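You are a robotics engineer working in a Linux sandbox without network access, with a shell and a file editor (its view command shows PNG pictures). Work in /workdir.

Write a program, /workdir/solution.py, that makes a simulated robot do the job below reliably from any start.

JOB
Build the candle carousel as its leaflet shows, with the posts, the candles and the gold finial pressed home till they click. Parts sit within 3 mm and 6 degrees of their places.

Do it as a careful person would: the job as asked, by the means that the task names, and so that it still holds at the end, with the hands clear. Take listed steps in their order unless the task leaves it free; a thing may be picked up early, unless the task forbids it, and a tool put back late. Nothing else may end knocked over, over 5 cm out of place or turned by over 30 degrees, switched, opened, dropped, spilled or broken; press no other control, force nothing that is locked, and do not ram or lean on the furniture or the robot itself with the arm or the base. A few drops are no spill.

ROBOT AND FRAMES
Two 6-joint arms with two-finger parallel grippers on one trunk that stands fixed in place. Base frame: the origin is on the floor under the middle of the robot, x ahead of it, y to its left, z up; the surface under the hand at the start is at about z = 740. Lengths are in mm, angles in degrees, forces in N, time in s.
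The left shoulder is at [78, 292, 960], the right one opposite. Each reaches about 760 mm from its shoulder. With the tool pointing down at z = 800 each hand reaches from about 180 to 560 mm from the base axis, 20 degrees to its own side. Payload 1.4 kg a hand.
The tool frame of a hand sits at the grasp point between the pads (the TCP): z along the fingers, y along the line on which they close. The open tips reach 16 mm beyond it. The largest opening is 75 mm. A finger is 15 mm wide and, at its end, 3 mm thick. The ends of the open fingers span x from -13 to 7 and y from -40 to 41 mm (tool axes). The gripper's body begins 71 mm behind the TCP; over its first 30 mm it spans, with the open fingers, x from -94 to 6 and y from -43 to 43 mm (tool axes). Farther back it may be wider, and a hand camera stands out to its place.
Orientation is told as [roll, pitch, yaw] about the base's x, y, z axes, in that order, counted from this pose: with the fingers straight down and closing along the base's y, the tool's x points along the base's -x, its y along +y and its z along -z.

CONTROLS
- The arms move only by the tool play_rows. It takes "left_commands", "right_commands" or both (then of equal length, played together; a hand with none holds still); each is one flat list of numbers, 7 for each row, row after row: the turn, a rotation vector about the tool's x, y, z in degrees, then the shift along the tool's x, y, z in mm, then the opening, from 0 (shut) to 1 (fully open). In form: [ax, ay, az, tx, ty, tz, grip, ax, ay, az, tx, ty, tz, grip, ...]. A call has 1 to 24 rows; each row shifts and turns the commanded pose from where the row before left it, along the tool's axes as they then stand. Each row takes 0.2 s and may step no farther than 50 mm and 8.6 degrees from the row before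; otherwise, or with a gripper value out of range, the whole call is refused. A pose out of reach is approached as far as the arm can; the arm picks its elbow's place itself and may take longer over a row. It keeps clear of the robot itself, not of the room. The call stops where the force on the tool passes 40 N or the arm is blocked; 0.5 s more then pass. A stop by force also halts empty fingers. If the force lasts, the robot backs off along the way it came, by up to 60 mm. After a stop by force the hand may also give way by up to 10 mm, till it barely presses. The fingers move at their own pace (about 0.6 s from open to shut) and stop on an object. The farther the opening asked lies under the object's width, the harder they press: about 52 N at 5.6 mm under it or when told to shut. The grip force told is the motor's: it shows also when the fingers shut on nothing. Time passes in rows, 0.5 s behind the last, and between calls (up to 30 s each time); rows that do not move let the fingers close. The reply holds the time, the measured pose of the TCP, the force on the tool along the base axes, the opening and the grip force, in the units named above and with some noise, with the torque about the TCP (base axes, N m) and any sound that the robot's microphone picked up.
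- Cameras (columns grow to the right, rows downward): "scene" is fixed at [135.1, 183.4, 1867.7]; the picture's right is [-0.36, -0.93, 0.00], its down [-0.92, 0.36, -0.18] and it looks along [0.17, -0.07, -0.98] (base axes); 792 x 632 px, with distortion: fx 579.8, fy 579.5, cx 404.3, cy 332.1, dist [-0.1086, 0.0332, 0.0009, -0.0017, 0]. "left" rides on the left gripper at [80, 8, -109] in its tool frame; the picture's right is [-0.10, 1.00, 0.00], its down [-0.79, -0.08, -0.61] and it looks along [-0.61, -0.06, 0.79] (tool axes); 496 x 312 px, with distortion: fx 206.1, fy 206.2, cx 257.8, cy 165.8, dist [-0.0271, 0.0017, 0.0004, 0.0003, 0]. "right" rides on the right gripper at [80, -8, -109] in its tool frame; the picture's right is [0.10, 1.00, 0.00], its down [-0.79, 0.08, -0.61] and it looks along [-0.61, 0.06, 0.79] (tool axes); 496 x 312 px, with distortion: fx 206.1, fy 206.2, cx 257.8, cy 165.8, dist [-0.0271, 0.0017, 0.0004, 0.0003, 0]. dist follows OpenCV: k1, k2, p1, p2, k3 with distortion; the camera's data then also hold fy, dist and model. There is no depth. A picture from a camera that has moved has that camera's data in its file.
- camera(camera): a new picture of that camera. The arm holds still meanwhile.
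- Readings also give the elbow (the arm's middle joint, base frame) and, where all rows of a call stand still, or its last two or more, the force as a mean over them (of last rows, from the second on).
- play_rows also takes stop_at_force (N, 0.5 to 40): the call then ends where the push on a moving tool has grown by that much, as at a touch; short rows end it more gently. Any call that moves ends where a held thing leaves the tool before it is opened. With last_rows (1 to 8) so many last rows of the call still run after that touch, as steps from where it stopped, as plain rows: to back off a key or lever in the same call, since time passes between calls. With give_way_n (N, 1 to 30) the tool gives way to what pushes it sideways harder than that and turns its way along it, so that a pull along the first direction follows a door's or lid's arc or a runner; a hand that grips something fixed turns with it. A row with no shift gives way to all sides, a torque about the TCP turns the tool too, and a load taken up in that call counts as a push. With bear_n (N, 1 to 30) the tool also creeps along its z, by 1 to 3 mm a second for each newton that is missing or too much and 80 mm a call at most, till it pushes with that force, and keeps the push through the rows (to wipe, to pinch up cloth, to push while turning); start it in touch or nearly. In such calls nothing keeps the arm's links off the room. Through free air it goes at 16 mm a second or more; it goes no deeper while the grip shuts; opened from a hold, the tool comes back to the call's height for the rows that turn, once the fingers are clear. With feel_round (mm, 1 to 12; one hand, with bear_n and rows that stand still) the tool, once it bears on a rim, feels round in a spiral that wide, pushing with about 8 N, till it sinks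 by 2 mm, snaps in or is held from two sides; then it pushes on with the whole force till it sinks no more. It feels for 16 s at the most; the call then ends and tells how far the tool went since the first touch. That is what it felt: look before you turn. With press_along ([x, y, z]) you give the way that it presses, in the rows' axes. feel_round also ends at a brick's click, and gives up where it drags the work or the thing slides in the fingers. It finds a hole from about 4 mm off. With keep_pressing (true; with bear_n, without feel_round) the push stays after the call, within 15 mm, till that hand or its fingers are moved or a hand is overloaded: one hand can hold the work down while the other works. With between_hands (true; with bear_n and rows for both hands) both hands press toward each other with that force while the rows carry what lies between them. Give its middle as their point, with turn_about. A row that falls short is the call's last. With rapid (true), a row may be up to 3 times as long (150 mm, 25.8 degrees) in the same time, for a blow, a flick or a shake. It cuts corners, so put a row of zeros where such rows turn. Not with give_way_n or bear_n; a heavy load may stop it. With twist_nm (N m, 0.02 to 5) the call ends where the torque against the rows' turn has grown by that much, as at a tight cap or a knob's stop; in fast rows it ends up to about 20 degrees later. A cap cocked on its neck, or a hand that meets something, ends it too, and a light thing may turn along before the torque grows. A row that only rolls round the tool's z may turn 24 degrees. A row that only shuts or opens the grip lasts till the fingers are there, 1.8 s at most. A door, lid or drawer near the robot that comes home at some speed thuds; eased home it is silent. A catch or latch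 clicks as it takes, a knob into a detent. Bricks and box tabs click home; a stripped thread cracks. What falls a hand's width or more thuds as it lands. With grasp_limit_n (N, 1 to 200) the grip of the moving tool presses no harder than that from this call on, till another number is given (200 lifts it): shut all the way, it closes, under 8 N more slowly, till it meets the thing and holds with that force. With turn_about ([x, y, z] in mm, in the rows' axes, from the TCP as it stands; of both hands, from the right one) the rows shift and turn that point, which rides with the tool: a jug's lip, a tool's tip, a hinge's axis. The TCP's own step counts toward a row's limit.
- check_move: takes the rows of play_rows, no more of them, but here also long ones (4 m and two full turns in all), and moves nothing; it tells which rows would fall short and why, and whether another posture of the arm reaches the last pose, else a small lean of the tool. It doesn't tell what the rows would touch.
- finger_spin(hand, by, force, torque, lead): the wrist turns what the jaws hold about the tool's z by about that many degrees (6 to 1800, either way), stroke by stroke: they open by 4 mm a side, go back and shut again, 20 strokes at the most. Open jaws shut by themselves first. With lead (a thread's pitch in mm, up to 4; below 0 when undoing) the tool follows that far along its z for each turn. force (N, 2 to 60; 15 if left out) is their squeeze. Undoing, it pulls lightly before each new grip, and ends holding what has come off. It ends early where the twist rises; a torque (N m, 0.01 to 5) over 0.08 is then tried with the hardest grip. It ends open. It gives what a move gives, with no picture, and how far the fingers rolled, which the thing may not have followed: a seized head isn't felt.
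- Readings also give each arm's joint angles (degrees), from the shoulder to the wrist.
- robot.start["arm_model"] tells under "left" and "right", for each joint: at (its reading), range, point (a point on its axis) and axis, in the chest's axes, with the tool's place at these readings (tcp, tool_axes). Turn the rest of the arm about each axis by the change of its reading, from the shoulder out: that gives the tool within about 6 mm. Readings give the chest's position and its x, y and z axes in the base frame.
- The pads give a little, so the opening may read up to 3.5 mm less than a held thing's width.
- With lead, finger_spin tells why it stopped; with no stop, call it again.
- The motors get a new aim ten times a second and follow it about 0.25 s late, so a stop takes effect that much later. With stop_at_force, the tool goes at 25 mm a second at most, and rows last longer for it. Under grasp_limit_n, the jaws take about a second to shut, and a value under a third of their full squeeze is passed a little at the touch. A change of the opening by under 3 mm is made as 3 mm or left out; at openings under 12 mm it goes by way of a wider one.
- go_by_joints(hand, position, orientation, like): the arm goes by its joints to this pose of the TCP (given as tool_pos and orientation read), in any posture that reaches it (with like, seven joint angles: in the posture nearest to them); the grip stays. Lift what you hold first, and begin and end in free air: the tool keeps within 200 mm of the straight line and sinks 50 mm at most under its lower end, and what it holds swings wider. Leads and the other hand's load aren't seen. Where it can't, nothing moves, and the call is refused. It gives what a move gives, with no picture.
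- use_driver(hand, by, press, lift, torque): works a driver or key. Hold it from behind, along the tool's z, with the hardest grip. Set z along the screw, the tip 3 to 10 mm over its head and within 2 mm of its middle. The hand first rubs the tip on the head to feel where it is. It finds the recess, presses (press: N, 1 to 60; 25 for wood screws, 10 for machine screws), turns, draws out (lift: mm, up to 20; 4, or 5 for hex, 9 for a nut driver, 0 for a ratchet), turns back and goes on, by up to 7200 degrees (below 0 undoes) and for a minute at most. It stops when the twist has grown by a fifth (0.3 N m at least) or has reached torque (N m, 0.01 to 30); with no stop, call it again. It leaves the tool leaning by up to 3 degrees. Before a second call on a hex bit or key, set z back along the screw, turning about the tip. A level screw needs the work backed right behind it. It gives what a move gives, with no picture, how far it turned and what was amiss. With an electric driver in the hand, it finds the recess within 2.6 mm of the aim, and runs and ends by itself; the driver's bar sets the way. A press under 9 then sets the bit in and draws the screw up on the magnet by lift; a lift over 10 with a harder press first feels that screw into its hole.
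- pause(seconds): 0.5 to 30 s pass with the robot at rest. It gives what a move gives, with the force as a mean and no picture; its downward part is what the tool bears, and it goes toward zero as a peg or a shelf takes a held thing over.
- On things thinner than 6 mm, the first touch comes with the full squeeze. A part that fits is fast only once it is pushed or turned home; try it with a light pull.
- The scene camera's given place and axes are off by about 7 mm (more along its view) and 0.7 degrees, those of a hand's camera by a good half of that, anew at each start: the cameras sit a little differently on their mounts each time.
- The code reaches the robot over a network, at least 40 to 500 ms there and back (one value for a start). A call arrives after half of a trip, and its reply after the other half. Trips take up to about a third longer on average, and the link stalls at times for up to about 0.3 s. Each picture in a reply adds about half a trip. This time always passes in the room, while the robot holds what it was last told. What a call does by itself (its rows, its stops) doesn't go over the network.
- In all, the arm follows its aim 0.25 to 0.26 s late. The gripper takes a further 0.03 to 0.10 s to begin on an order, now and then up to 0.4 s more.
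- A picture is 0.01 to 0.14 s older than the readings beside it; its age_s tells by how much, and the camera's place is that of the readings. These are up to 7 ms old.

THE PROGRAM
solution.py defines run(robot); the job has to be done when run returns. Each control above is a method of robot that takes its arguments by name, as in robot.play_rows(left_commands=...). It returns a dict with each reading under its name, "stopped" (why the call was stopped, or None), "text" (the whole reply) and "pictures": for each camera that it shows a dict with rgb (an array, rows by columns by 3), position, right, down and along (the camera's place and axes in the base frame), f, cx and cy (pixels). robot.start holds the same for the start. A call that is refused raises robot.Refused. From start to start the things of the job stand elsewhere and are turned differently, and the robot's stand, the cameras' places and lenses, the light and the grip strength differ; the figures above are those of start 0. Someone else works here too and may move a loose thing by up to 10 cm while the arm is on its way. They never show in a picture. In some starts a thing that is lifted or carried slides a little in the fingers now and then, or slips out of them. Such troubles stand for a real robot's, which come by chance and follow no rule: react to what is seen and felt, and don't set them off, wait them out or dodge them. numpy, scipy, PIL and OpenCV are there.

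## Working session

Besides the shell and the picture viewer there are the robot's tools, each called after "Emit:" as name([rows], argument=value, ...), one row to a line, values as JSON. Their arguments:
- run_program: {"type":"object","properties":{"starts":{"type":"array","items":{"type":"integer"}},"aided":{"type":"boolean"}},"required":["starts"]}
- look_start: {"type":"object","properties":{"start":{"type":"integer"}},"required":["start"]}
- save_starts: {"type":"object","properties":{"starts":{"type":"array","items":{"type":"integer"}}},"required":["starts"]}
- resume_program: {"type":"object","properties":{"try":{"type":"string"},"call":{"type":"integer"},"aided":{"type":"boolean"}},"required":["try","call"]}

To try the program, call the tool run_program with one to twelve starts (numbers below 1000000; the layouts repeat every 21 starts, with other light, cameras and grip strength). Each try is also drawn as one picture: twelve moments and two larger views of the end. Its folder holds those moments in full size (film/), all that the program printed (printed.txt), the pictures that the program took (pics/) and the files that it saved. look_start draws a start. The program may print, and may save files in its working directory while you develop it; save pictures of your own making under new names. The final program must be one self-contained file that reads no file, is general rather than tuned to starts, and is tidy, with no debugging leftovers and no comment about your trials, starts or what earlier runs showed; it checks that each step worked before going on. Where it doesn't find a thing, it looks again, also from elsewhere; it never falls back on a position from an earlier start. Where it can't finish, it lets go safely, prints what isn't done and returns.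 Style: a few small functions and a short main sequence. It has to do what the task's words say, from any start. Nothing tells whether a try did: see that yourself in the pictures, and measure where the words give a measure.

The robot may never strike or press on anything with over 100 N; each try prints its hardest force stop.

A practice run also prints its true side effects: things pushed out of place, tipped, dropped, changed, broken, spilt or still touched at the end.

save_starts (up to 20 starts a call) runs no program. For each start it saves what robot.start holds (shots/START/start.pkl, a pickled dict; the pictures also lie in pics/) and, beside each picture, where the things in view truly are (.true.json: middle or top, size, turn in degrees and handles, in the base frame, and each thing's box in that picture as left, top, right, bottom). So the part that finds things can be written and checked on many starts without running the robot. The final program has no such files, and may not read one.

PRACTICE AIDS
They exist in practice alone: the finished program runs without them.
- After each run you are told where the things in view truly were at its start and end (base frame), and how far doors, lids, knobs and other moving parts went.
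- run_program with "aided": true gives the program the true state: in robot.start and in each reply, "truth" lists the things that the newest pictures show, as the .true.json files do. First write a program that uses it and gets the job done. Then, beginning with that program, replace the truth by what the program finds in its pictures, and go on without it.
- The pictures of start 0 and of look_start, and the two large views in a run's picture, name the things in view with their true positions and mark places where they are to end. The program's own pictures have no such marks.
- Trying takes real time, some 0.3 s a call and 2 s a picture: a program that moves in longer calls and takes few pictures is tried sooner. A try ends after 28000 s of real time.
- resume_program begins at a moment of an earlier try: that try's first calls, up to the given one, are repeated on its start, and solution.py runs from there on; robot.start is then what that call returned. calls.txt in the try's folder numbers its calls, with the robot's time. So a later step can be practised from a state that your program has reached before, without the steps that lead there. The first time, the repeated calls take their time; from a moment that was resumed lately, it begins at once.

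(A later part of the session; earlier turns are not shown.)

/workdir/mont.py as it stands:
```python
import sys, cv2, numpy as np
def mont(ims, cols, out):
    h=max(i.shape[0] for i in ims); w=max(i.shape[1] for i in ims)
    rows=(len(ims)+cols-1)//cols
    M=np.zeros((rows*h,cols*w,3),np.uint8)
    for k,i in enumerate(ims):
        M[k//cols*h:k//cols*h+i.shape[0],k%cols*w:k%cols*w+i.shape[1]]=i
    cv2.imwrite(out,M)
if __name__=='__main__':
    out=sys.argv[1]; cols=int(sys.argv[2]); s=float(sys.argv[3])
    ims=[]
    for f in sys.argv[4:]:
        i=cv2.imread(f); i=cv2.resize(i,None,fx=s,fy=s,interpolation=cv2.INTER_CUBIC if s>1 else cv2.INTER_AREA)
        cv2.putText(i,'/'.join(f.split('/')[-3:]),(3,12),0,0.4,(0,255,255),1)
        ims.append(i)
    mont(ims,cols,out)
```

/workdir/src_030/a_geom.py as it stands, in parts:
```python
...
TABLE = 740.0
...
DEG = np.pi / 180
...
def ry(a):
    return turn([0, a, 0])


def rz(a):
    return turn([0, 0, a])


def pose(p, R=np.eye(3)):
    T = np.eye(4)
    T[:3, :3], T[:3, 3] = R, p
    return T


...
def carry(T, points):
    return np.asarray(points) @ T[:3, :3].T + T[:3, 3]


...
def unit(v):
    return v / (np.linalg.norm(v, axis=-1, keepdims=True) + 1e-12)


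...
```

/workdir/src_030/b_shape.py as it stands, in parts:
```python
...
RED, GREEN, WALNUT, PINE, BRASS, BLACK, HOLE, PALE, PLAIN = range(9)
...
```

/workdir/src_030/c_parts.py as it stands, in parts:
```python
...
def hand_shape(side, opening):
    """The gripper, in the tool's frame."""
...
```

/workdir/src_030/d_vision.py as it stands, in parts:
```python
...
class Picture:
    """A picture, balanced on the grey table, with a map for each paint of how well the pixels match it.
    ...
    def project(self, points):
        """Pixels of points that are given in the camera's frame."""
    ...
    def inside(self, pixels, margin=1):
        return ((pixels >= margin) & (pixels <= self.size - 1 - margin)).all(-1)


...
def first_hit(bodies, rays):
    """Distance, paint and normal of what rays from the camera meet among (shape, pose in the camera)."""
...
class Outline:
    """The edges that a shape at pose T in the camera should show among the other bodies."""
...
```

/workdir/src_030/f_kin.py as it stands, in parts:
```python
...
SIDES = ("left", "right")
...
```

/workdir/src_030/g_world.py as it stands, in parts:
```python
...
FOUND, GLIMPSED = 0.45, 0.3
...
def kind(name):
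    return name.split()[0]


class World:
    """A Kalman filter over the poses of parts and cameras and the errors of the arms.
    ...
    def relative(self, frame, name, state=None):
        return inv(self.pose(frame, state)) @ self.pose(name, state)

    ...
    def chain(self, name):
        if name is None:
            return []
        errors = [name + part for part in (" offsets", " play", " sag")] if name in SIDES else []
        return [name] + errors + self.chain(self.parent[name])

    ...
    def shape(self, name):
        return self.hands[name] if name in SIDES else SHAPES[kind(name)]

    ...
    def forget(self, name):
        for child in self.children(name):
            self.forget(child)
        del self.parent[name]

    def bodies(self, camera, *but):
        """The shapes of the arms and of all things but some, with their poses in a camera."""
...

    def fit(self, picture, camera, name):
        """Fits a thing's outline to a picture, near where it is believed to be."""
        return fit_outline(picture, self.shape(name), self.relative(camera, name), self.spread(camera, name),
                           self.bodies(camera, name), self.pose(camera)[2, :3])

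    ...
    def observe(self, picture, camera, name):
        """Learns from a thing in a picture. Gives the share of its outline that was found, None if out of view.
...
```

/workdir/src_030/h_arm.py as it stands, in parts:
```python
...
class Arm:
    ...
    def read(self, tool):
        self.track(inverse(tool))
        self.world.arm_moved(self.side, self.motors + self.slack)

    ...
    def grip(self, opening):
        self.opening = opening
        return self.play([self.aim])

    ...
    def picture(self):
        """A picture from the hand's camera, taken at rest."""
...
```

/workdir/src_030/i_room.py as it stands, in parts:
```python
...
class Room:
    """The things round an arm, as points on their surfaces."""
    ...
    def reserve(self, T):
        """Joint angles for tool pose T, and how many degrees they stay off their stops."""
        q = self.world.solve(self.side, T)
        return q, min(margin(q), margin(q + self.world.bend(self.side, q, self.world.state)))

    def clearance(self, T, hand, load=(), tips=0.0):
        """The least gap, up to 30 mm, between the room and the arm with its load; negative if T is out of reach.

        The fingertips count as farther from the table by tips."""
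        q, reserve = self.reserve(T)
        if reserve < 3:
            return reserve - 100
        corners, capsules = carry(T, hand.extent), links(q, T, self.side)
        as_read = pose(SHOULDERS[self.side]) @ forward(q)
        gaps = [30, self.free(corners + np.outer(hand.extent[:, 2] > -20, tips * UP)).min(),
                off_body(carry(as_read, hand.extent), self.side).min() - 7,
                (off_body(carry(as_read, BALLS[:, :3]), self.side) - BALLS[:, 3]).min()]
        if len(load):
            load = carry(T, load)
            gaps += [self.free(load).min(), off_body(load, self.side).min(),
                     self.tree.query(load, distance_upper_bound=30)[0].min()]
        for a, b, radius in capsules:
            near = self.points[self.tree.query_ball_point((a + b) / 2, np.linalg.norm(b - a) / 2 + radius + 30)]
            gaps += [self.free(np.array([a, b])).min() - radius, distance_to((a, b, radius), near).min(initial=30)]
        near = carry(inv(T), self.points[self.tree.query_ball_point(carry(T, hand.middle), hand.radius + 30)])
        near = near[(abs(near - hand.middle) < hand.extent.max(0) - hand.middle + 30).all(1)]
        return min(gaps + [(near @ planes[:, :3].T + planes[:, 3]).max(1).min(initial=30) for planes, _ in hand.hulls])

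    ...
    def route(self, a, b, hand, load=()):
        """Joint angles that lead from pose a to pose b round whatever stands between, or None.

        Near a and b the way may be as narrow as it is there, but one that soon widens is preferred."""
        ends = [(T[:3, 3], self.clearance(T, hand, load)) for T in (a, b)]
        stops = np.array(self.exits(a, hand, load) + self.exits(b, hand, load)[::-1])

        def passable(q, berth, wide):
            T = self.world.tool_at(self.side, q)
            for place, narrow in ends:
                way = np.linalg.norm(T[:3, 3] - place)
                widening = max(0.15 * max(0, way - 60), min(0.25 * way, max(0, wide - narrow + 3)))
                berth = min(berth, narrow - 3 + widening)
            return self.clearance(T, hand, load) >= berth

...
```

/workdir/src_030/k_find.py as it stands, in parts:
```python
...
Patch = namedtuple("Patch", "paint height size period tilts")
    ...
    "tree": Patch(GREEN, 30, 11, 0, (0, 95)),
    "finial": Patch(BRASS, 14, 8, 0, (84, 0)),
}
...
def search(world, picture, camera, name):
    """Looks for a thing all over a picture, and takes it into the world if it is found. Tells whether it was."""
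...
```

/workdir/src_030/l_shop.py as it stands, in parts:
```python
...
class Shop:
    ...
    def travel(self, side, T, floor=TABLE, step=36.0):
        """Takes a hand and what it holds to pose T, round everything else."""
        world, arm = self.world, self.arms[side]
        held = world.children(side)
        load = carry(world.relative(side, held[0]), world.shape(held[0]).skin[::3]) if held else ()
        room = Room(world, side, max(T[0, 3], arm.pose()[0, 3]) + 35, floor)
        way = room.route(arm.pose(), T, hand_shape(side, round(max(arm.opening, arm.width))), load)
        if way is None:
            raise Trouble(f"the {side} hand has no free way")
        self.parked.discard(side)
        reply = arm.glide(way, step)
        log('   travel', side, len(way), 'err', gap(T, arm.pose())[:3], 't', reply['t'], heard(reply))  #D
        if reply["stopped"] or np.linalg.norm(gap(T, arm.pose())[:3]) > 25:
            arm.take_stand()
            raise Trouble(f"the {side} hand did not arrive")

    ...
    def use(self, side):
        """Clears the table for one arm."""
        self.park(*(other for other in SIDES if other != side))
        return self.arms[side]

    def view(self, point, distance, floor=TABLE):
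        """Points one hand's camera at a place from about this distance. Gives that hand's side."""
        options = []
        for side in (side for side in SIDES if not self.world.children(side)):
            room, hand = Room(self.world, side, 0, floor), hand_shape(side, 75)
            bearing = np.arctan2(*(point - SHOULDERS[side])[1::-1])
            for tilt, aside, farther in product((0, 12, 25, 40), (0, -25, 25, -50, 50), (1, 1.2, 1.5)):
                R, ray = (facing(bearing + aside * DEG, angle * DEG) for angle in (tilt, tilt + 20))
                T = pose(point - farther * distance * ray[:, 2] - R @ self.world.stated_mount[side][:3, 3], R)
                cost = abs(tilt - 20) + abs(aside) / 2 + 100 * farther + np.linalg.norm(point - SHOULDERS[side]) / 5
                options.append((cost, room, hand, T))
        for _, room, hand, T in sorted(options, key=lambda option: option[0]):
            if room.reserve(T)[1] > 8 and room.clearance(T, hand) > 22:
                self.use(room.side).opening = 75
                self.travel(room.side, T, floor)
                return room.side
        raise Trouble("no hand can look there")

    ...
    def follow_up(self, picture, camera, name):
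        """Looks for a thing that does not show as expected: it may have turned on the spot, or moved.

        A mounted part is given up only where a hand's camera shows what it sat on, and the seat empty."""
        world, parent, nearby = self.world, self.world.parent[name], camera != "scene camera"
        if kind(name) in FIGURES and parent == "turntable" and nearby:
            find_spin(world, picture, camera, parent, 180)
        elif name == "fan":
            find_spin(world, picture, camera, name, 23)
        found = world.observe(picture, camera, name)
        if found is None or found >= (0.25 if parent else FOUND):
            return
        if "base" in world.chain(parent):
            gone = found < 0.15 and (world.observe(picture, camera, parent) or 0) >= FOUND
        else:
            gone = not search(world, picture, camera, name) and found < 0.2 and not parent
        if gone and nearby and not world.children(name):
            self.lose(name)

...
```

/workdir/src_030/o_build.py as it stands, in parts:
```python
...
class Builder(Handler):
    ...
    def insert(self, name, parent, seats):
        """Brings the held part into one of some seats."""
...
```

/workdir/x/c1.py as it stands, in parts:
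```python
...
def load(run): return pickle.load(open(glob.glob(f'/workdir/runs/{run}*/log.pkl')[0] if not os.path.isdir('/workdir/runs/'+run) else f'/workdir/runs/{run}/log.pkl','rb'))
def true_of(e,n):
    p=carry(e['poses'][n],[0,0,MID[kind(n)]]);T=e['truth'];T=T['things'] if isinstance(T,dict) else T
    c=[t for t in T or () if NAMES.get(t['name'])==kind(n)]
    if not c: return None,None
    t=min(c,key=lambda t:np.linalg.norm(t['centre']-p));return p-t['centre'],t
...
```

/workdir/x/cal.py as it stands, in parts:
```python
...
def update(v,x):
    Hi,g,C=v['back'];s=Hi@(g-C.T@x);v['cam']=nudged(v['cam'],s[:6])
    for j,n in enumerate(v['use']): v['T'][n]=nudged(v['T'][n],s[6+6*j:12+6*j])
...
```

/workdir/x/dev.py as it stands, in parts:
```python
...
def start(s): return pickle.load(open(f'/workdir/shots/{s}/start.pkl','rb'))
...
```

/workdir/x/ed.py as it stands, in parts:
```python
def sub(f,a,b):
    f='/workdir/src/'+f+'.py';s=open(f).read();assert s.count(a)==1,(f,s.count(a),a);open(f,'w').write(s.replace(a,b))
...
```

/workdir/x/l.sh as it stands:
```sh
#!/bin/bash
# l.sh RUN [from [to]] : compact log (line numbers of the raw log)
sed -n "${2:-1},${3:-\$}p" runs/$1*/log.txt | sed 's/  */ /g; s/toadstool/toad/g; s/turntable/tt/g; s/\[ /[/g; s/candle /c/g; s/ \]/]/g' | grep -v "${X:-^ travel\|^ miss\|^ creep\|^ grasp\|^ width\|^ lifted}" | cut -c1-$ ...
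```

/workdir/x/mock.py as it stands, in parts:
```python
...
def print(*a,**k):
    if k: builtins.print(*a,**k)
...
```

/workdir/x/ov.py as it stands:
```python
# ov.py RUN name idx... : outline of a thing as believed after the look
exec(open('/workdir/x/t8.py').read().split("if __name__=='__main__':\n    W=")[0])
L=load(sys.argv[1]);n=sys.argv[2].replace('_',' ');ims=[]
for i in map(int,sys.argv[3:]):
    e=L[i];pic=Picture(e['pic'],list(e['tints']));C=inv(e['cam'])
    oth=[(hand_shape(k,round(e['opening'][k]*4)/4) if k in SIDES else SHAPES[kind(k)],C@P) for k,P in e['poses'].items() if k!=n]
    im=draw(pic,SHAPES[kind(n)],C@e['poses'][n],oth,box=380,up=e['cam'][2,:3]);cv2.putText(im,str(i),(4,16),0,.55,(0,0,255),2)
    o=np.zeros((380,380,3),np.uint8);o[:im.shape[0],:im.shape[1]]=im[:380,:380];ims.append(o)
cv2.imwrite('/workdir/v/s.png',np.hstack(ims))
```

View /workdir/v/s1.png

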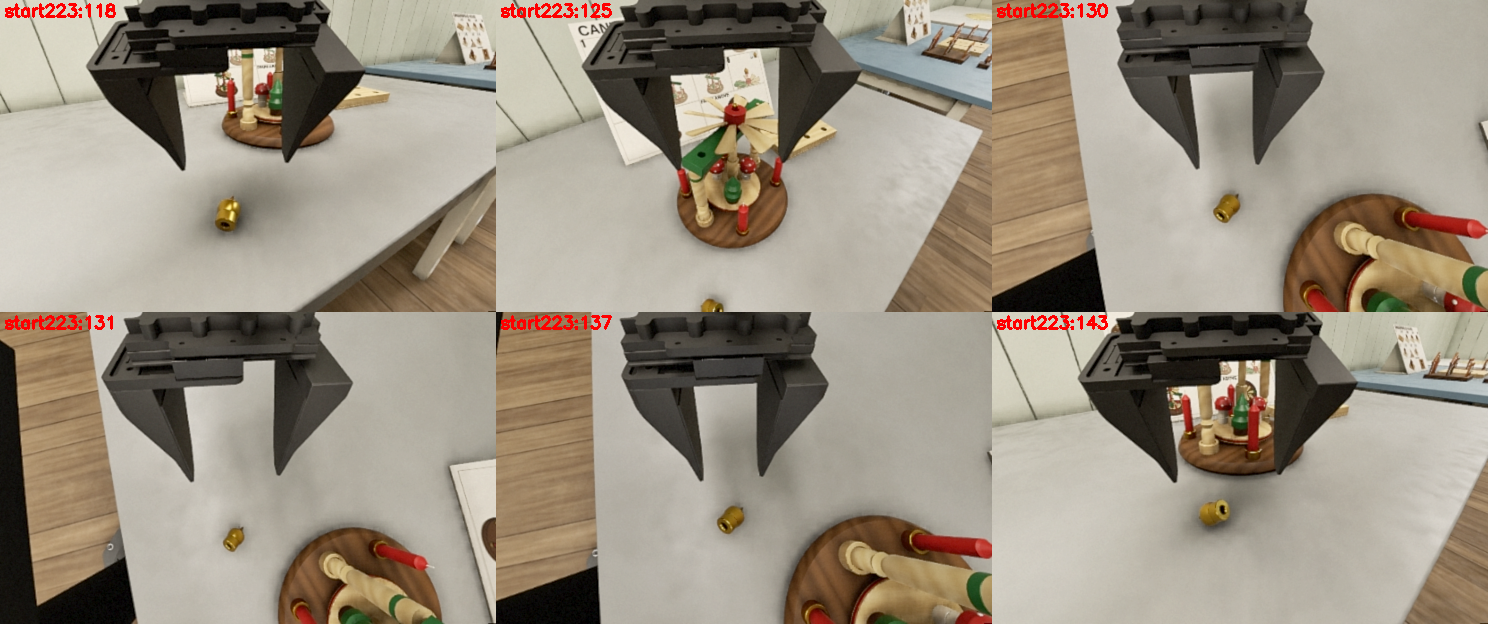

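View /workdir/v/s.png

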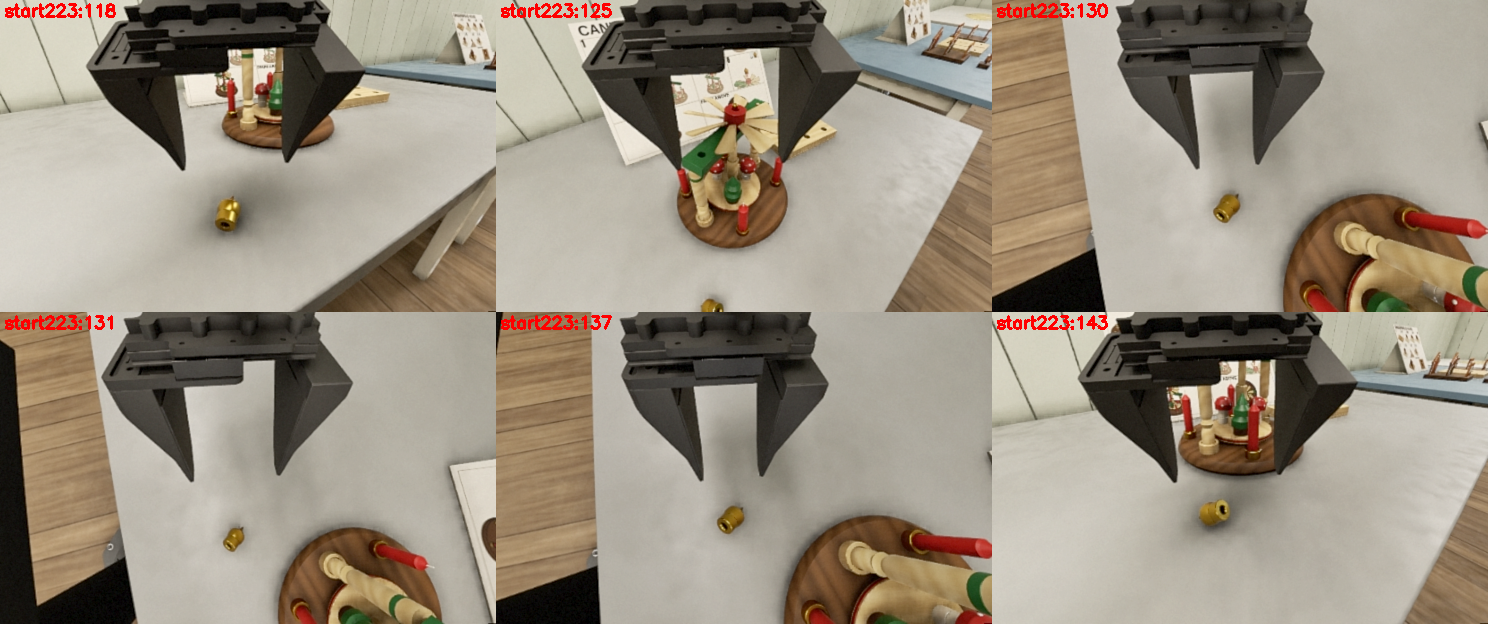

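```bash
cd /workdir && cat > x/t31.py <<'E'
exec(open('/workdir/x/t8.py').read().split("if __name__=='__main__':\n    W=")[0])
def log(*a): pass
run='030_start223';L=load(run)
for i in range(118,175):
    e=L[i]
    if 'finial' in e['poses'] and e['parents']['finial'] is None:
        d,t=true_of(e,'finial');P=e['poses']['finial'];ax=P[:3,2];v=carry(P,[0,0,17])-e['cam'][:3,3]
        if t: 
            R=rz(t['yaw']*DEG)@ry(-t['tilt']*DEG)
            print(i,e['tag'],e['side'],'err %.0f'%(np.arccos(ax@R[:,2])/DEG),'axis',ax,'true',R[:,2],'view angle %.0f'%(np.arccos(unit(v)@R[:,2])/DEG),'dist %.0f'%np.linalg.norm(v),d.round(1))
E
python3 x/t31.py | cut -c1-150; n=$(grep -n "survey right 151" runs/030_start223/log.txt | head -1 | cut -d: -f1); X="^ miss\|^ creep\|^ grasp\|^ width\|^ travel\|^ search\|^ survey\|^ spin" W=150 x/l.sh 030_start223 $n
```

```text
118 survey left err 1 axis [ 0.79 -0.61  0.09] true [ 0.78 -0.61  0.1 ] view angle 52 dist 203 [-0.6 -1.1 -0.2]
119 look left err 1 axis [ 0.79 -0.61  0.09] true [ 0.78 -0.61  0.1 ] view angle 75 dist 222 [-1.1 -1.   0.1]
120 look left err 1 axis [ 0.79 -0.61  0.08] true [ 0.78 -0.61  0.1 ] view angle 62 dist 148 [-1.  -1.1 -0.2]
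123 look left err 141 axis [0.7 0.7 0.1] true [-0.25 -0.77 -0.59] view angle 75 dist 208 [ -7.3 -12.3   0. ]
124 survey scene err 141 axis [0.7 0.7 0.1] true [-0.25 -0.77 -0.59] view angle 60 dist 1090 [ -7.3 -12.3   0. ]
125 survey left err 137 axis [0.77 0.63 0.11] true [-0.25 -0.77 -0.59] view angle 56 dist 336 [-6.3 -8.   0.1]
126 survey left err 138 axis [0.76 0.64 0.1 ] true [-0.25 -0.77 -0.59] view angle 46 dist 395 [ -5.  -10.5   0. ]
127 survey right err 50 axis [-0.68 -0.72  0.13] true [-0.25 -0.77 -0.59] view angle 103 dist 517 [-8.1 -3.5  0.4]
128 survey scene err 51 axis [-0.71 -0.69  0.14] true [-0.25 -0.77 -0.59] view angle 60 dist 1089 [ -9.6 -10.6   0.8]
129 survey left err 147 axis [0.01 0.99 0.12] true [-0.25 -0.77 -0.59] view angle 61 dist 203 [-2.4 -3.4  0.3]
130 look left err 147 axis [0.01 0.99 0.12] true [-0.25 -0.77 -0.59] view angle 49 dist 222 [-2.4 -3.4  0.3]
131 survey left err 136 axis [0.8  0.59 0.12] true [-0.25 -0.77 -0.59] view angle 44 dist 284 [-1.9 -4.6  0.3]
132 survey scene err 136 axis [0.81 0.57 0.12] true [-0.25 -0.77 -0.59] view angle 61 dist 1091 [-1.7 -4.5  0.4]
133 survey scene err 135 axis [0.82 0.56 0.12] true [-0.25 -0.77 -0.59] view angle 61 dist 1091 [-1.6 -4.5  0.4]
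134 survey right err 104 axis [ 0.99 -0.08  0.11] true [-0.25 -0.77 -0.59] view angle 92 dist 427 [-1.6 -6.1  0.1]
135 survey scene err 105 axis [ 0.99 -0.07  0.1 ] true [-0.25 -0.77 -0.59] view angle 61 dist 1092 [-1.8 -5.3 -0.3]
136 survey left err 149 axis [0.13 0.99 0.11] true [-0.25 -0.77 -0.59] view angle 59 dist 201 [-2.4 -3.6  0.1]
137 look left err 149 axis [0.13 0.99 0.11] true [-0.25 -0.77 -0.59] view angle 55 dist 223 [-2.4 -3.6  0.1]
138 survey left err 133 axis [0.83 0.54 0.11] true [-0.25 -0.77 -0.59] view angle 50 dist 283 [-1.1 -4.5  0.1]
139 survey scene err 133 axis [0.84 0.54 0.11] true [-0.25 -0.77 -0.59] view angle 61 dist 1091 [-1.2 -4.5  0.1]
140 survey scene err 133 axis [0.84 0.53 0.11] true [-0.25 -0.77 -0.59] view angle 61 dist 1091 [-1.2 -4.5  0.2]
141 survey right err 65 axis [-0.94 -0.34  0.11] true [-0.25 -0.77 -0.59] view angle 91 dist 427 [-10.5  -6.    0.1]
142 survey scene err 62 axis [-0.9  -0.42  0.13] true [-0.25 -0.77 -0.59] view angle 60 dist 1090 [-10.4  -9.8   0.5]
143 survey left err 148 axis [0.03 0.99 0.13] true [-0.25 -0.77 -0.59] view angle 60 dist 205 [-2.7 -3.5  0.4]
144 look left err 148 axis [0.03 0.99 0.13] true [-0.25 -0.77 -0.59] view angle 63 dist 223 [-2.7 -3.5  0.4]
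145 survey left err 130 axis [0.87 0.48 0.09] true [-0.25 -0.77 -0.59] view angle 58 dist 284 [-1.2 -4.5 -0.1]
146 survey scene err 130 axis [0.87 0.48 0.09] true [-0.25 -0.77 -0.59] view angle 61 dist 1092 [-1.2 -4.5 -0.1]
147 survey scene err 130 axis [0.87 0.48 0.09] true [-0.25 -0.77 -0.59] view angle 61 dist 1092 [-1.2 -4.5 -0.1]
148 survey left err 130 axis [0.87 0.48 0.09] true [-0.25 -0.77 -0.59] view angle 55 dist 346 [-1.3 -4.5 -0.2]
149 survey scene err 130 axis [0.87 0.48 0.1 ] true [-0.25 -0.77 -0.59] view angle 61 dist 1092 [-1.2 -4.5 -0.1]
150 survey scene err 130 axis [0.87 0.49 0.1 ] true [-0.25 -0.77 -0.59] view angle 61 dist 1092 [-1.1 -4.5 -0. ]
151 survey right err 94 axis [ 0.95 -0.3   0.1 ] true [-0.25 -0.77 -0.59] view angle 97 dist 481 [-1.  -6.3 -0. ]
152 survey left err 94 axis [ 0.95 -0.3   0.1 ] true [-0.25 -0.77 -0.59] view angle 27 dist 218 [-1.  -6.3 -0. ]
153 survey scene err 132 axis [0.85 0.51 0.11] true [-0.25 -0.77 -0.59] view angle 61 dist 1092 [-1.1 -4.6  0.1]
154 survey right err 102 axis [ 0.99 -0.12  0.1 ] true [-0.25 -0.77 -0.59] view angle 92 dist 428 [-1.9 -6.1 -0. ]
155 survey scene err 101 axis [ 0.99 -0.15  0.09] true [-0.25 -0.77 -0.59] view angle 61 dist 1092 [-1.7 -5.3 -0.5]
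156 survey left err 150 axis [0.16 0.98 0.12] true [-0.25 -0.77 -0.59] view angle 59 dist 201 [-2.4 -4.   0.2]
157 look left err 150 axis [0.16 0.98 0.12] true [-0.25 -0.77 -0.59] view angle 49 dist 224 [-2.4 -4.   0.2]
158 survey left err 137 axis [0.79 0.6  0.11] true [-0.25 -0.77 -0.59] view angle 44 dist 286 [-1.6 -4.6  0.2]
159 survey scene err 136 axis [0.81 0.58 0.11] true [-0.25 -0.77 -0.59] view angle 61 dist 1091 [-1.5 -4.6  0.3]
160 survey scene err 135 axis [0.82 0.56 0.11] true [-0.25 -0.77 -0.59] view angle 61 dist 1091 [-1.4 -4.6  0.3]
161 survey right err 126 axis [ 0. -0.  1.] true [-0.25 -0.77 -0.59] view angle 91 dist 420 [ -3.4 -10.5   6.2]
162 survey scene err 126 axis [0. 0. 1.] true [-0.25 -0.77 -0.59] view angle 61 dist 1085 [-3.4 -6.1  6.2]
163 survey left err 150 axis [0.22 0.97 0.12] true [-0.25 -0.77 -0.59] view angle 59 dist 206 [-2.1 -4.4  0.2]
164 look left err 150 axis [0.22 0.97 0.12] true [-0.25 -0.77 -0.59] view angle 55 dist 224 [-2.1 -4.4  0.2]
165 survey left err 150 axis [0.23 0.97 0.12] true [-0.25 -0.77 -0.59] view angle 50 dist 285 [-2.4 -4.3  0.5]
166 survey scene err 150 axis [0.22 0.97 0.12] true [-0.25 -0.77 -0.59] view angle 61 dist 1091 [-2.2 -4.3  0.3]
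167 survey scene err 150 axis [0.21 0.97 0.12] true [-0.25 -0.77 -0.59] view angle 61 dist 1091 [-2.2 -4.4  0.3]
168 survey left err 150 axis [0.22 0.97 0.11] true [-0.25 -0.77 -0.59] view angle 47 dist 348 [-2.2 -4.4  0.3]
169 survey scene err 150 axis [0.22 0.97 0.11] true [-0.25 -0.77 -0.59] view angle 61 dist 1091 [-2.1 -4.4  0.2]
170 survey scene err 150 axis [0.21 0.97 0.11] true [-0.25 -0.77 -0.59] view angle 61 dist 1091 [-2.1 -4.4  0.2]
171 survey right err 150 axis [0.21 0.97 0.11] true [-0.25 -0.77 -0.59] view angle 98 dist 489 [-2.1 -4.4  0.2]
172 survey scene err 150 axis [0.2  0.97 0.11] true [-0.25 -0.77 -0.59] view angle 61 dist 1091 [-2.1 -4.4  0.2]
173 survey left err 148 axis [0.09 0.99 0.11] true [-0.25 -0.77 -0.59] view angle 59 dist 203 [-2.8 -3.8  0.2]
174 look left err 148 axis [0.09 0.99 0.11] true [-0.25 -0.77 -0.59] view angle 39 dist 223 [-2.8 -3.8  0.2]
finial 94 left 56 t 1105.1
 look 157 finial 0.41 0.0/0.0
TROUBLE the finial is not where it was 
finial 93 left 62 t 1160.1
 look 164 finial 0.37 0.0/0.0
TROUBLE the finial is not where it was 
bridge None t 1173.5
TROUBLE no hand can take the bridge to its seat 
finial 91 left 45 t 1217.6
 look 174 finial 0.44 0.0/0.0
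TROUBLE the finial is not where it was 
finial 89 left 70 t 1272.2
 look 181 finial 0.39 0.0/0.0
TROUBLE the finial is not where it was 
finial 88 left 84 t 1331.6
 look 189 finial 0.30 0.0/0.0
TROUBLE the finial is not where it was 
finial 85 left 56 t 1364.8
 look 194 finial 0.48 1.4/1.1
 look 195 finial 0.43 0.0/0.0
 lifted 21.4 askew 0 
 look 196 finial 0.23 0.0/0.0
 find hold 0.85 0.19 [-7.04 14.91 13.29]
 in hand [8.09 3.07 -4.47 -1.46 37.39 12.09]
 look 197 finial 0.71 0.8/0.8
 look 198 finial 0.89 1.6/0.9
finial 57 right 45 t 1433.9
relay (np.float64(99.23265109910685), 'left', 115) [380. -106.08 749.27] [-0. -0.99 0.1]
 look 203 finial 0.92 1.3/0.2
 look 204 finial 0.80 1.7/0.3
 lifted 20.5 askew 0 
 look 205 finial 0.81 0.8/0.8
 in hand [0.75 0.02 1.34 -0.04 -2.41 -0.09]
 look 206 finial 0.71 0.3/0.3
 look 207 finial 0.89 2.6/1.9
finial 99 right 56 t 1501.1
 look 210 finial 0.85 2.4/1.0
 look 211 finial 0.97 1.1/0.3
 lifted 20.1 askew 10 
 find hold 0.71 0.69 [-8.35 -0. 12.46]
 look 212 finial 0.76 0.1/0.1
 in hand [1.18 -3.1 0.16 5.89 -1.09 -8.31]
 try finial (-0.5, 0) 61
 look 213 tt 0.67 2.4/1.4, bridge 0.45 0.0/0.0, post 2 0.85 1.7/0.0, fan 0.85 1.4/0.1, finial 0.95 0.3/0.3
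 hover [-1.34 -0.1 16.] tilt 0.8 F [2. 1. 2.] t 1533.4 
 look 214 tt 0.87 0.9/0.0, bridge 0.27 0.0/0.0, post 2 0.96 0.2/0.0, c3 0.88 0.4/0.1, fan 0.81 0.2/0.1, finial 0.96 0.1/0.1
 drop [-1.62 -0.69 7.77] tilt 0.2 F [1. -1. 1.] t 1535.7 
 sink [-0.12 -0.53 6.96] tilt 0.6 F [-0. -0. 2.] t 1537.3 
 sink [1.66 -0.99 1.56] tilt 1.3 F [-1. -1. 2.] t 1539.5 
 sink [1.25 -0.58 1.89] tilt 1.0 F [-2. -2. 0.] t 1540.9 
 look 215 tt 0.97 0.5/0.0, bridge 0.30 0.0/0.0, post 1 0.81 0.7/0.0, post 2 0.89 0.5/0.0, c3 0.97 0.3/0.1, c4 0.93 0.1/0.0, fan 0.77 1.0/0.8, finial 0
 in [2.58 -0.24 2.31] tilt 1.0 F [1. 2. 0.] t 1541.9 
 look 216 tt 0.97 0.3/0.0, bridge 0.32 0.0/0.0, post 1 0.85 0.3/0.0, post 2 0.89 0.4/0.0, c3 0.96 0.1/0.0, c4 0.92 0.0/0.0, fan 0.64 0.6/0.2, finial 0
 seated finial [-0.04 -0.19 1.98 -0.12 -0.11 -0.] clicked False True
finial regrip right 25
 look 218 base 0.82 0.7/0.0, tt 1.00 0.1/0.0, bridge 0.63 0.5/0.2, post 1 0.75 0.2/0.0, post 2 0.70 0.1/0.0, c1 0.53 0.2/0.0, fan 0.75 0.4/0.2, tree 0
 look 219 base 0.77 0.6/0.0, tt 0.91 0.2/0.0, bridge 0.61 0.9/0.4, post 1 0.89 0.2/0.0, post 2 0.66 0.2/0.0, c1 0.65 0.1/0.0, c3 0.79 0.1/0.0, c4 0.58
 press 8 [-0.26 0.25 0.34] tilt 0.8 F [0. 0. 6.] t 1563.0 
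 press 15 [-0.34 -0.12 -1.65] tilt 0.9 F [1. 1. 14.] t 1564.4 
 press 22 [-1.44 0.62 -3.77] tilt 1.4 F [-2. -2. 18.] t 1565.8 
 press 28 [-1.91 0.59 -7.83] tilt 1.7 F [-2. -2. 24.] t 1567.2 
 ASTRAY stopped in row 4 (right hand): the arm was blocked; the commanded pose is now the measured one stopped in row 4 (right hand): the arm was bloc
 press 34 [7.95 -0.43 2.7] tilt 1.2 F [3. 0. 1.] t 1569.5 
 look 220 base 0.75 1.2/0.0, tt 0.97 0.3/0.0, bridge 0.84 0.6/0.2, post 1 0.84 0.3/0.0, post 2 0.81 0.2/0.0, fan 0.35 0.0/0.0, tree 0.47 0.0/0.0, fini
 seated finial [-1.23 -0.59 7.1 0.85 -1.17 -0.04] clicked False True
TROUBLE the finial does not sit right 
finial regrip right 35
 look 226 base 0.71 1.2/0.0, tt 0.76 0.2/0.0, bridge 0.84 0.2/0.0, post 1 0.83 0.2/0.0, post 2 0.81 0.2/0.0, c3 1.00 0.1/0.0, c4 0.70 0.0/0.0, fan 0.7
 look 227 base 0.80 0.2/0.0, tt 0.72 2.1/2.1, bridge 0.78 0.8/0.1, post 1 0.89 0.2/0.0, post 2 0.80 0.3/0.0, c3 0.85 0.1/0.0, c4 0.80 0.1/0.0, fan 0.7
 press 8 [0.9 0.41 2.05] tilt 2.4 F [0. 0. 8.] t 1615.0 
 press 15 [-0.09 0.79 -0.18] tilt 2.9 F [-3. -2. 12.] t 1616.4 
 press 22 [-1.24 1.75 -4.24] tilt 3.3 F [-0. -1. 18.] t 1617.8 heard: snap
 look 228 base 0.68 0.8/0.0, tt 0.70 1.3/1.3, bridge 0.77 0.4/0.0, post 1 0.84 0.1/0.0, post 2 0.79 0.4/0.0, c4 0.75 0.0/0.0, fan 0.76 2.3/0.2, finial
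 seated finial [-0.42 -0.43 4.32 0.47 -0.15 0.01] clicked True True
BUILT None
```

```bash
cd /workdir && cat > x/t32.py <<'E'
# mounted parts in hand-camera surveys: share against exposure; reserve/clearance where travels start
exec(open('/workdir/x/t8.py').read().split("if __name__=='__main__':\n    W=")[0])
def log(*a): pass
rows=[];low=[]
for d in sorted(glob.glob('/workdir/runs/'+sys.argv[1]+'_start*')):
    run=os.path.basename(d);L=load(run);W=World(start(0))
    for i,e in enumerate(L):
        if e['side']=='scene': continue
        Wv,A,rest=pickle.loads(e['before']);vars(W).update(Wv);side=e['side']
        for s in SIDES: W.hands[s]=hand_shape(s,round(A[s]['width']*4)/4)
        room=Room(W,side,W.pose(side)[0,3]+35);r=room.reserve(W.pose(side))[1];c=room.clearance(W.pose(side),W.hands[side])
        if r<3 or c<-4: low.append((run[-8:],i,round(r,1),round(c)))
        if e['tag']!='survey' or i<8: continue
        pic=Picture(e['pic'],list(e['tints']));cam=side+' camera'
        for n in sorted((n for n in THINGS if n in W.parent),key=lambda n:len(W.chain(n))):
            f=W.observe(pic,cam,n)
            if f is not None and W.parent[n] in('base','turntable') and kind(n) not in('post','candle'):
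                T=W.relative(cam,n);a=len(Outline(pic,W.shape(n),T,W.bodies(cam,n)).points);b=len(Outline(pic,W.shape(n),T).points)
                rows.append((run[-8:],i,n,f,a,b))
print(len(rows));print('LOW',low)
for r in rows:
    if r[3]<.26: print('%s %d %s share %.2f pts %d of %d = %.2f'%(*r,r[4]/max(r[5],1)))
for k in('turntable','toadstool','tree','bridge','fan'):
    v=np.array([(r[3],r[4],r[4]/max(r[5],1)) for r in rows if kind(r[2])==k])
    if len(v): print(k,len(v),np.percentile(v,[10,50,90],axis=0).T.round(2).tolist())
E
(python3 x/t32.py 030 > v/a.txt 2>&1 & python3 x/t32.py 027 > v/b.txt 2>&1; wait); cat v/a.txt v/b.txt | cut -c1-900
```

```text
334
LOW []
start104 117 toadstool 2 share 0.25 pts 16 of 42 = 0.38
start104 125 turntable share 0.19 pts 16 of 38 = 0.42
start110 129 toadstool 1 share 0.22 pts 18 of 42 = 0.43
start223 118 bridge share 0.00 pts 26 of 100 = 0.26
start223 131 bridge share 0.00 pts 24 of 24 = 1.00
start223 138 bridge share 0.00 pts 35 of 38 = 0.92
start223 143 bridge share 0.00 pts 37 of 114 = 0.32
start223 145 toadstool 1 share 0.18 pts 27 of 31 = 0.87
start223 148 toadstool 1 share 0.00 pts 18 of 21 = 0.86
start223 152 bridge share 0.07 pts 172 of 244 = 0.70
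start223 156 bridge share 0.00 pts 34 of 116 = 0.29
start223 163 bridge share 0.00 pts 35 of 116 = 0.30
start223 173 bridge share 0.00 pts 16 of 116 = 0.14
start223 180 bridge share 0.00 pts 18 of 114 = 0.16
start223 182 toadstool 1 share 0.08 pts 24 of 27 = 0.89
start223 188 bridge share 0.00 pts 32 of 116 = 0.28
start223 193 bridge share 0.00 pts 34 of 116 = 0.29
start224 124 tree share 0.12 pts 17 of 56 = 0.30
start224 131 turntable share 0.05 pts 170 of 289 = 0.59
start224 131 bridge share 0.00 pts 72 of 234 = 0.31
start224 131 fan share 0.04 pts 375 of 449 = 0.84
start224 131 toadstool 1 share 0.00 pts 24 of 29 = 0.83
start224 131 toadstool 2 share 0.00 pts 29 of 31 = 0.94
start224 132 bridge share 0.01 pts 97 of 256 = 0.38
start224 132 toadstool 1 share 0.00 pts 25 of 43 = 0.58
start224 134 tree share 0.07 pts 24 of 46 = 0.52
turntable 77 [[0.43, 0.62, 0.81], [52.6, 137.0, 220.8], [0.32, 0.5, 0.64]]
toadstool 95 [[0.47, 0.71, 0.88], [16.4, 25.0, 42.0], [0.38, 0.72, 0.91]]
tree 64 [[0.55, 0.78, 0.86], [19.3, 49.0, 69.0], [0.58, 0.87, 0.91]]
bridge 40 [[0.0, 0.64, 0.95], [17.9, 63.5, 134.7], [0.16, 0.41, 0.69]]
fan 46 [[0.57, 0.77, 0.83], [74.5, 330.0, 372.5], [0.49, 0.81, 0.96]]
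162
LOW [('start215', 30, np.float64(2.9), -97)]
_start21 122 turntable share 0.06 pts 14 of 27 = 0.52
start215 163 bridge share 0.00 pts 19 of 104 = 0.18
turntable 39 [[0.6, 0.74, 0.9], [68.0, 140.0, 212.8], [0.23, 0.5, 0.63]]
toadstool 45 [[0.62, 0.73, 0.86], [20.8, 31.0, 44.0], [0.42, 0.76, 0.93]]
tree 29 [[0.49, 0.81, 0.92], [27.2, 54.0, 64.4], [0.36, 0.69, 0.9]]
bridge 20 [[0.57, 0.74, 0.98], [21.7, 94.5, 138.3], [0.34, 0.51, 0.85]]
fan 18 [[0.67, 0.77, 0.88], [121.1, 341.5, 359.2], [0.76, 0.79, 0.95]]
```

```bash
cd /workdir && cat x/ed.py && python3 - <<'E'
import sys;sys.path.insert(0,'x')
from ed import *
sub('l_shop','''        room = Room(world, side, max(T[0, 3], arm.pose()[0, 3]) + 35, floor)
        way = room.route(arm.pose(), T, hand_shape(side, round(max(arm.opening, arm.width))), load)
''','''        hand, reach = hand_shape(side, round(max(arm.opening, arm.width))), max(T[0, 3], arm.pose()[0, 3]) + 35
        aloft = Room(world, side, reach, floor).clearance(arm.pose(), hand, load) > 15
        way = Room(world, side, reach, floor if aloft else TABLE).route(arm.pose(), T, hand, load)
''')
sub('l_shop','''"""Takes a hand and what it holds to pose T, round everything else."""''','''"""Takes a hand and what it holds to pose T, round everything else; once above a floor, it stays above."""''')
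sub('l_shop','''                self.use(room.side).opening = 75
                self.travel(room.side, T, floor)
''','''                arm = self.use(room.side)
                self.travel(room.side, T, floor)
                if arm.opening < 75:
                    arm.grip(75)
''')
sub('l_shop','''            gone = found < 0.15 and (world.observe(picture, camera, parent) or 0) >= FOUND
''','''            gone = found < 0.15 and world.exposure(picture, camera, name) > 0.6 \\
                and (world.observe(picture, camera, parent) or 0) >= FOUND
''')
sub('g_world','''    def fit(self, picture, camera, name):''','''    def exposure(self, picture, camera, name):
        """How much of a thing should lie within a picture, with nothing in front of it."""
        seen = carry(self.relative(camera, name), self.shape(name).skin)
        bare = first_hit(self.bodies(camera, name), unit(seen))[0] > np.linalg.norm(seen, axis=1) - 3
        return np.mean(bare & picture.inside(picture.project(seen)) & (seen[:, 2] > 15))

    def fit(self, picture, camera, name):''')
sub('i_room','''    def clearance(self, T, hand, load=(), tips=0.0):''','''    def clearance(self, T, hand, load=(), tips=0.0, spare=3.0):''')
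sub('i_room','''        The fingertips count as farther from the table by tips."""
        q, reserve = self.reserve(T)
        if reserve < 3:''','''        The fingertips count as farther from the table by tips; the joints have to stay spare degrees off their stops."""
        q, reserve = self.reserve(T)
        if reserve < spare:''')
sub('i_room','''        ends = [(T[:3, 3], self.clearance(T, hand, load)) for T in (a, b)]
''','''        spare = min(3, self.reserve(a)[1] - 1)
        ends = [(a[:3, 3], self.clearance(a, hand, load, spare=spare)), (b[:3, 3], self.clearance(b, hand, load))]
''')
sub('i_room','''            return self.clearance(T, hand, load) >= berth''','''            return self.clearance(T, hand, load, spare=spare) >= berth''')
sub('k_find','''Patch(BRASS, 14, 8, 0, (84, 0))''','''Patch(BRASS, 14, 8, 0, (84, 0, 126))''')
E
cat > x/t33.py <<'E'
exec(open('/workdir/x/t8.py').read().split("if __name__=='__main__':\n    W=")[0])
def log(*a): pass
def at(run,i):
    e=load(run)[i];W=World(start(0));Wv,A,rest=pickle.loads(e['before']);vars(W).update(Wv)
    for s in SIDES: W.hands[s]=hand_shape(s,round(A[s]['width']*4)/4)
    return e,W,Picture(e['pic'],list(e['tints'])),e['side']+' camera'
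if __name__=='__main__':
  for run,i,n in [('030_start223',118,'bridge'),('030_start223',131,'bridge'),('030_start223',138,'bridge'),('030_start223',152,'bridge'),('030_start224',124,'tree'),('030_start224',134,'tree'),('030_start224',136,'tree'),('030_start224',136,'toadstool 1')]:
    e,W,pic,cam=at(run,i);print(run,i,n,'%.2f'%W.exposure(pic,cam,n))
  for i in (125,127,129,131,136,143,161):
    e,W,pic,cam=at('030_start223',i)
    if 'finial' in W.parent: W.forget('finial')
    for n in ('base','block'): W.observe(pic,cam,n)
    ok=search(W,pic,cam,'finial');print(i,ok,ok and (W.pose('finial')[:3,2],W.observe(pic,cam,'finial')))
E
python3 x/t33.py
```

```text
def sub(f,a,b):
    f='/workdir/src/'+f+'.py';s=open(f).read();assert s.count(a)==1,(f,s.count(a),a);open(f,'w').write(s.replace(a,b))
def between(f,a,b,new):
    f='/workdir/src/'+f+'.py';s=open(f).read();i=s.index(a);j=s.index(b,i) if b else len(s);open(f,'w').write(s[:i]+new+s[j:])
030_start223 118 bridge 0.33
030_start223 131 bridge 0.07
030_start223 138 bridge 0.11
030_start223 152 bridge 0.69
030_start224 124 tree 0.33
030_start224 134 tree 0.90
030_start224 136 tree 0.98
030_start224 136 toadstool 1 0.95
125 True (array([ 0.69,  0.41, -0.6 ]), np.float32(1.0))
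127 True (array([ 0.66,  0.44, -0.61]), np.float32(0.9699828))
129 True (array([ 0.69,  0.4 , -0.6 ]), np.float32(0.8997784))
131 True (array([0.78, 0.61, 0.12]), np.float32(0.78571427))
136 True (array([ 0.69,  0.34, -0.63]), np.float32(0.8974797))
143 True (array([ 0.68,  0.4 , -0.61]), np.float32(0.8792226))
161 True (array([ 0.69,  0.41, -0.59]), np.float32(0.8071749))
```

```bash
cd /workdir && for r in 100 104 221; do echo "== $r"; f=runs/030_start$r/log.txt; n=$(grep -n TROUBLE $f | head -1 | cut -d: -f1); m=$(grep -n TROUBLE $f | tail -1 | cut -d: -f1); X="^ miss\|^ creep\|^ grasp\|^ width\|^ travel" W=140 x/l.sh 030_start$r $((n-7)) $((m+12)); done
```

```text
== 100
 seated c2 [0.25 0.18 0.04 0.18 -0.22 0.] clicked True True
 survey scene 112 base 0.86, block 0.95, fan 0.87, bridge 0.30, finial 0.61, tt 0.72, post 1 0.63, post 2 0.46, c3 0.65, c4 0.65
 search bridge 0.00 0 0
bridge 98 left 46 t 732.3
 look 113 bridge 0.33 0.0/0.0
TROUBLE the bridge is not where it was 
 survey left 114 block 0.99, fan 0.72, bridge 0.63, c1 0.87
 survey scene 115 base 0.86, block 0.97, fan 0.92, bridge 1.00, finial 0.61, tt 0.83, post 2 0.55, c3 0.65, c4 0.54
 survey scene 116 base 0.84, block 0.97, fan 0.92, bridge 1.00, finial 0.61, tt 0.85, post 2 0.55, c3 0.65, c4 0.57
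bridge 92 left 42 t 759.3
 look 117 bridge 0.41 0.0/0.0
TROUBLE the bridge is not where it was 
 survey left 118 block 0.97, fan 0.72, bridge 0.64
 survey scene 119 base 0.84, block 0.96, fan 0.87, bridge 0.97, finial 0.61, tt 0.60, post 1 0.56, post 2 0.47, c1 0.72, c2 0.67, c3 0.65, c
 survey scene 120 base 0.84, block 0.96, fan 0.87, bridge 0.98, finial 0.65, tt 0.59, post 1 0.56, post 2 0.48, c1 0.82, c2 0.62, c3 0.65, c
bridge 90 left 46 t 781.1
 look 121 bridge 0.48 0.3/0.0
 look 122 bridge 0.68 1.7/0.0
== 104
 lifted 20.2 askew 1 
 look 120 finial 0.70 0.2/0.2
 in hand [-0.12 0.02 -0.06 0.1 -0.11 -0.28]
 try finial (-0.5, 0) 68
 look 121 tt 0.57 0.7/0.0, bridge 0.38 0.0/0.0, fan 0.80 1.1/0.3, finial 0.37 0.0/0.0
 find hold 0.47 0.28 [-5.08 -0. 14.11]
TROUBLE the finial sits badly in the fingers 
 survey right 122 tt 0.40, bridge 0.57, fan 0.72, finial 0.20
 survey scene 123 base 0.81, block 1.00, tt 0.38, bridge 0.74, c1 0.70, c3 0.66, fan 0.89, tree 0.59
 try finial (-0.5, 0) 68
 look 124 tt 0.52 0.3/0.0, bridge 0.40 0.0/0.0, fan 0.79 0.3/0.0, finial 0.24 0.0/0.0
 find hold 0.33 0.22 [-0. 30. -0.]
TROUBLE the finial sits badly in the fingers 
 survey right 125 tt 0.25, bridge 0.23, fan 0.75, finial 0.29
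 survey scene 126 base 0.81, block 1.00, tt 0.40, bridge 0.76, c1 0.70, c3 0.67, fan 0.88, tree 0.59
 look 127 finial 0.78 0.6/0.6
 look 128 finial 0.73 1.1/0.5
 survey scene 129 base 0.84, finial 0.94, tt 0.45, bridge 0.80, c1 0.69, c3 0.70, c4 0.71, fan 0.78, toad 1 0.53, tree 0.67
 survey right 130 base 0.68, block 0.83, tt 0.42, bridge 0.71, post 1 0.79, c3 0.43, c4 0.93
 search finial 0.73 None [400.52 -22.32 750.8]
finial 104 right 62 t 963.6
 look 131 finial 0.65 1.5/0.7
== 221
 survey left 119 base 0.78, block 1.00, tt 0.84, bridge 0.89, post 1 0.95, post 2 0.98, c1 0.95, c2 0.80, c4 0.86, fan 0.92, tree 0.76
 search finial 0.88 None [364.03 242.11 751.05]
finial 99 left 62 t 874.1
 look 120 finial 0.91 1.8/0.2
 look 121 finial 0.00 0.0/0.0
TROUBLE the finial is not between the fingers 
 survey left 122 base 0.92, finial 0.00, tt 0.85, post 2 0.64, c4 0.72, toad 1 0.67, tree 0.77
 search finial 0.93 None [445.27 235.69 751.06]
 survey scene 123 base 0.89, block 0.97, finial 0.88, tt 0.42, bridge 0.80, c1 0.88, c2 0.63, c3 0.80, fan 0.75
 survey scene 124 base 0.90, block 0.96, finial 0.88, tt 0.39, bridge 0.81, c1 0.97, c2 0.51, c3 0.83, fan 0.75
 survey left 125 base 0.72, block 1.00, tt 0.79, bridge 0.87, post 1 0.97, post 2 0.87, c1 0.97, c4 0.97, fan 0.68, toad 1 0.61, tree 0.84
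 search finial 0.77 None [446.02 235.79 750.86]
finial None t 906.5
relay (np.float64(94.60206488412663), 'left', -84) [349.85 -69.85 749.27] [-0.7 0.7 0.1]
 look 126 finial 0.87 1.3/0.8
```

```bash
cd /workdir && python3 x/ov.py 030_start100 bridge 113 117 121 122 && cp v/s.png v/s1.png && python3 x/ov.py 030_start104 finial 120 121 124 127 && python3 - <<'E'
import cv2,numpy as np
a=cv2.imread('/workdir/v/s1.png');b=cv2.imread('/workdir/v/s.png');cv2.imwrite('/workdir/v/s2.png',np.vstack([a,b]))
E
python3 x/c1.py 030_start100 bridge 111 122 | cut -c1-100; sed -n '/^def draw/,/^def [a-ce-z]/p' x/dev.py
```

```text
111 brid [-0.5 -0.6 -0.3] [412.0, -222.0, 747.0] y87 t0
112 brid [ 0.1 -0.8 -0.3] [412.0, -222.0, 747.0] y87 t0
113 brid [ 0.8  0.1 -0.3] [412.0, -222.0, 747.0] y87 t0
114 brid [ 0.8  0.1 -0.3] [412.0, -222.0, 747.0] y87 t0
115 brid [ 0.1 -0.8 -0.3] [412.0, -222.0, 747.0] y87 t0
116 brid [ 0.1 -0.8 -0.3] [412.0, -222.0, 747.0] y87 t0
117 brid [ 0.8  0.1 -0.3] [412.0, -222.0, 747.0] y87 t0
118 brid [ 0.8  0.1 -0.4] [412.0, -222.0, 747.0] y87 t0
119 brid [ 0.1 -0.8 -0.3] [412.0, -222.0, 747.0] y87 t0
120 brid [ 0.2 -0.8 -0.3] [412.0, -222.0, 747.0] y87 t0
121 brid [ 0.8  0.2 -0.3] [412.0, -222.0, 747.0] y87 t0
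122 brid [ 0.8  0.2 -0.4] [412.0, -222.0, 747.0] y87 t0
def draw(pic,shape,T,others=(),box=500,pad=10,up=None):
    o=Outline(pic,shape,T,others,up);u=o.pixels
    if not len(u): return np.zeros((50,50,3),np.uint8)
    x0,y0=np.maximum(u.min(0).astype(int)-pad,0);x1,y1=np.minimum(u.max(0).astype(int)+pad,pic.size)
    s=min(box/(x1-x0),box/(y1-y0),9)
    im=cv2.resize(np.clip(pic.rgb[y0:y1,x0:x1,::-1]*170,0,255).astype(np.uint8),None,fx=s,fy=s,interpolation=cv2.INTER_CUBIC)
    d,q=o.candidates(pic,2);ok=((abs(d)<.7)&(q>.2)).any(1)
    for p,k in zip(u,ok): cv2.circle(im,tuple((((p-[x0,y0]+.5)*s-.5)*16).astype(int)),18,(255,255,0) if k else (255,0,255),-1,cv2.LINE_AA,4)
    return cv2.rotate(im,cv2.ROTATE_180) if pic.size[0]==496 else im
def joint(build,P,free,views,widths=(1.5,1.2,1,.8,.6,.5,.4,.4),psig=2.,quiet=False):
```

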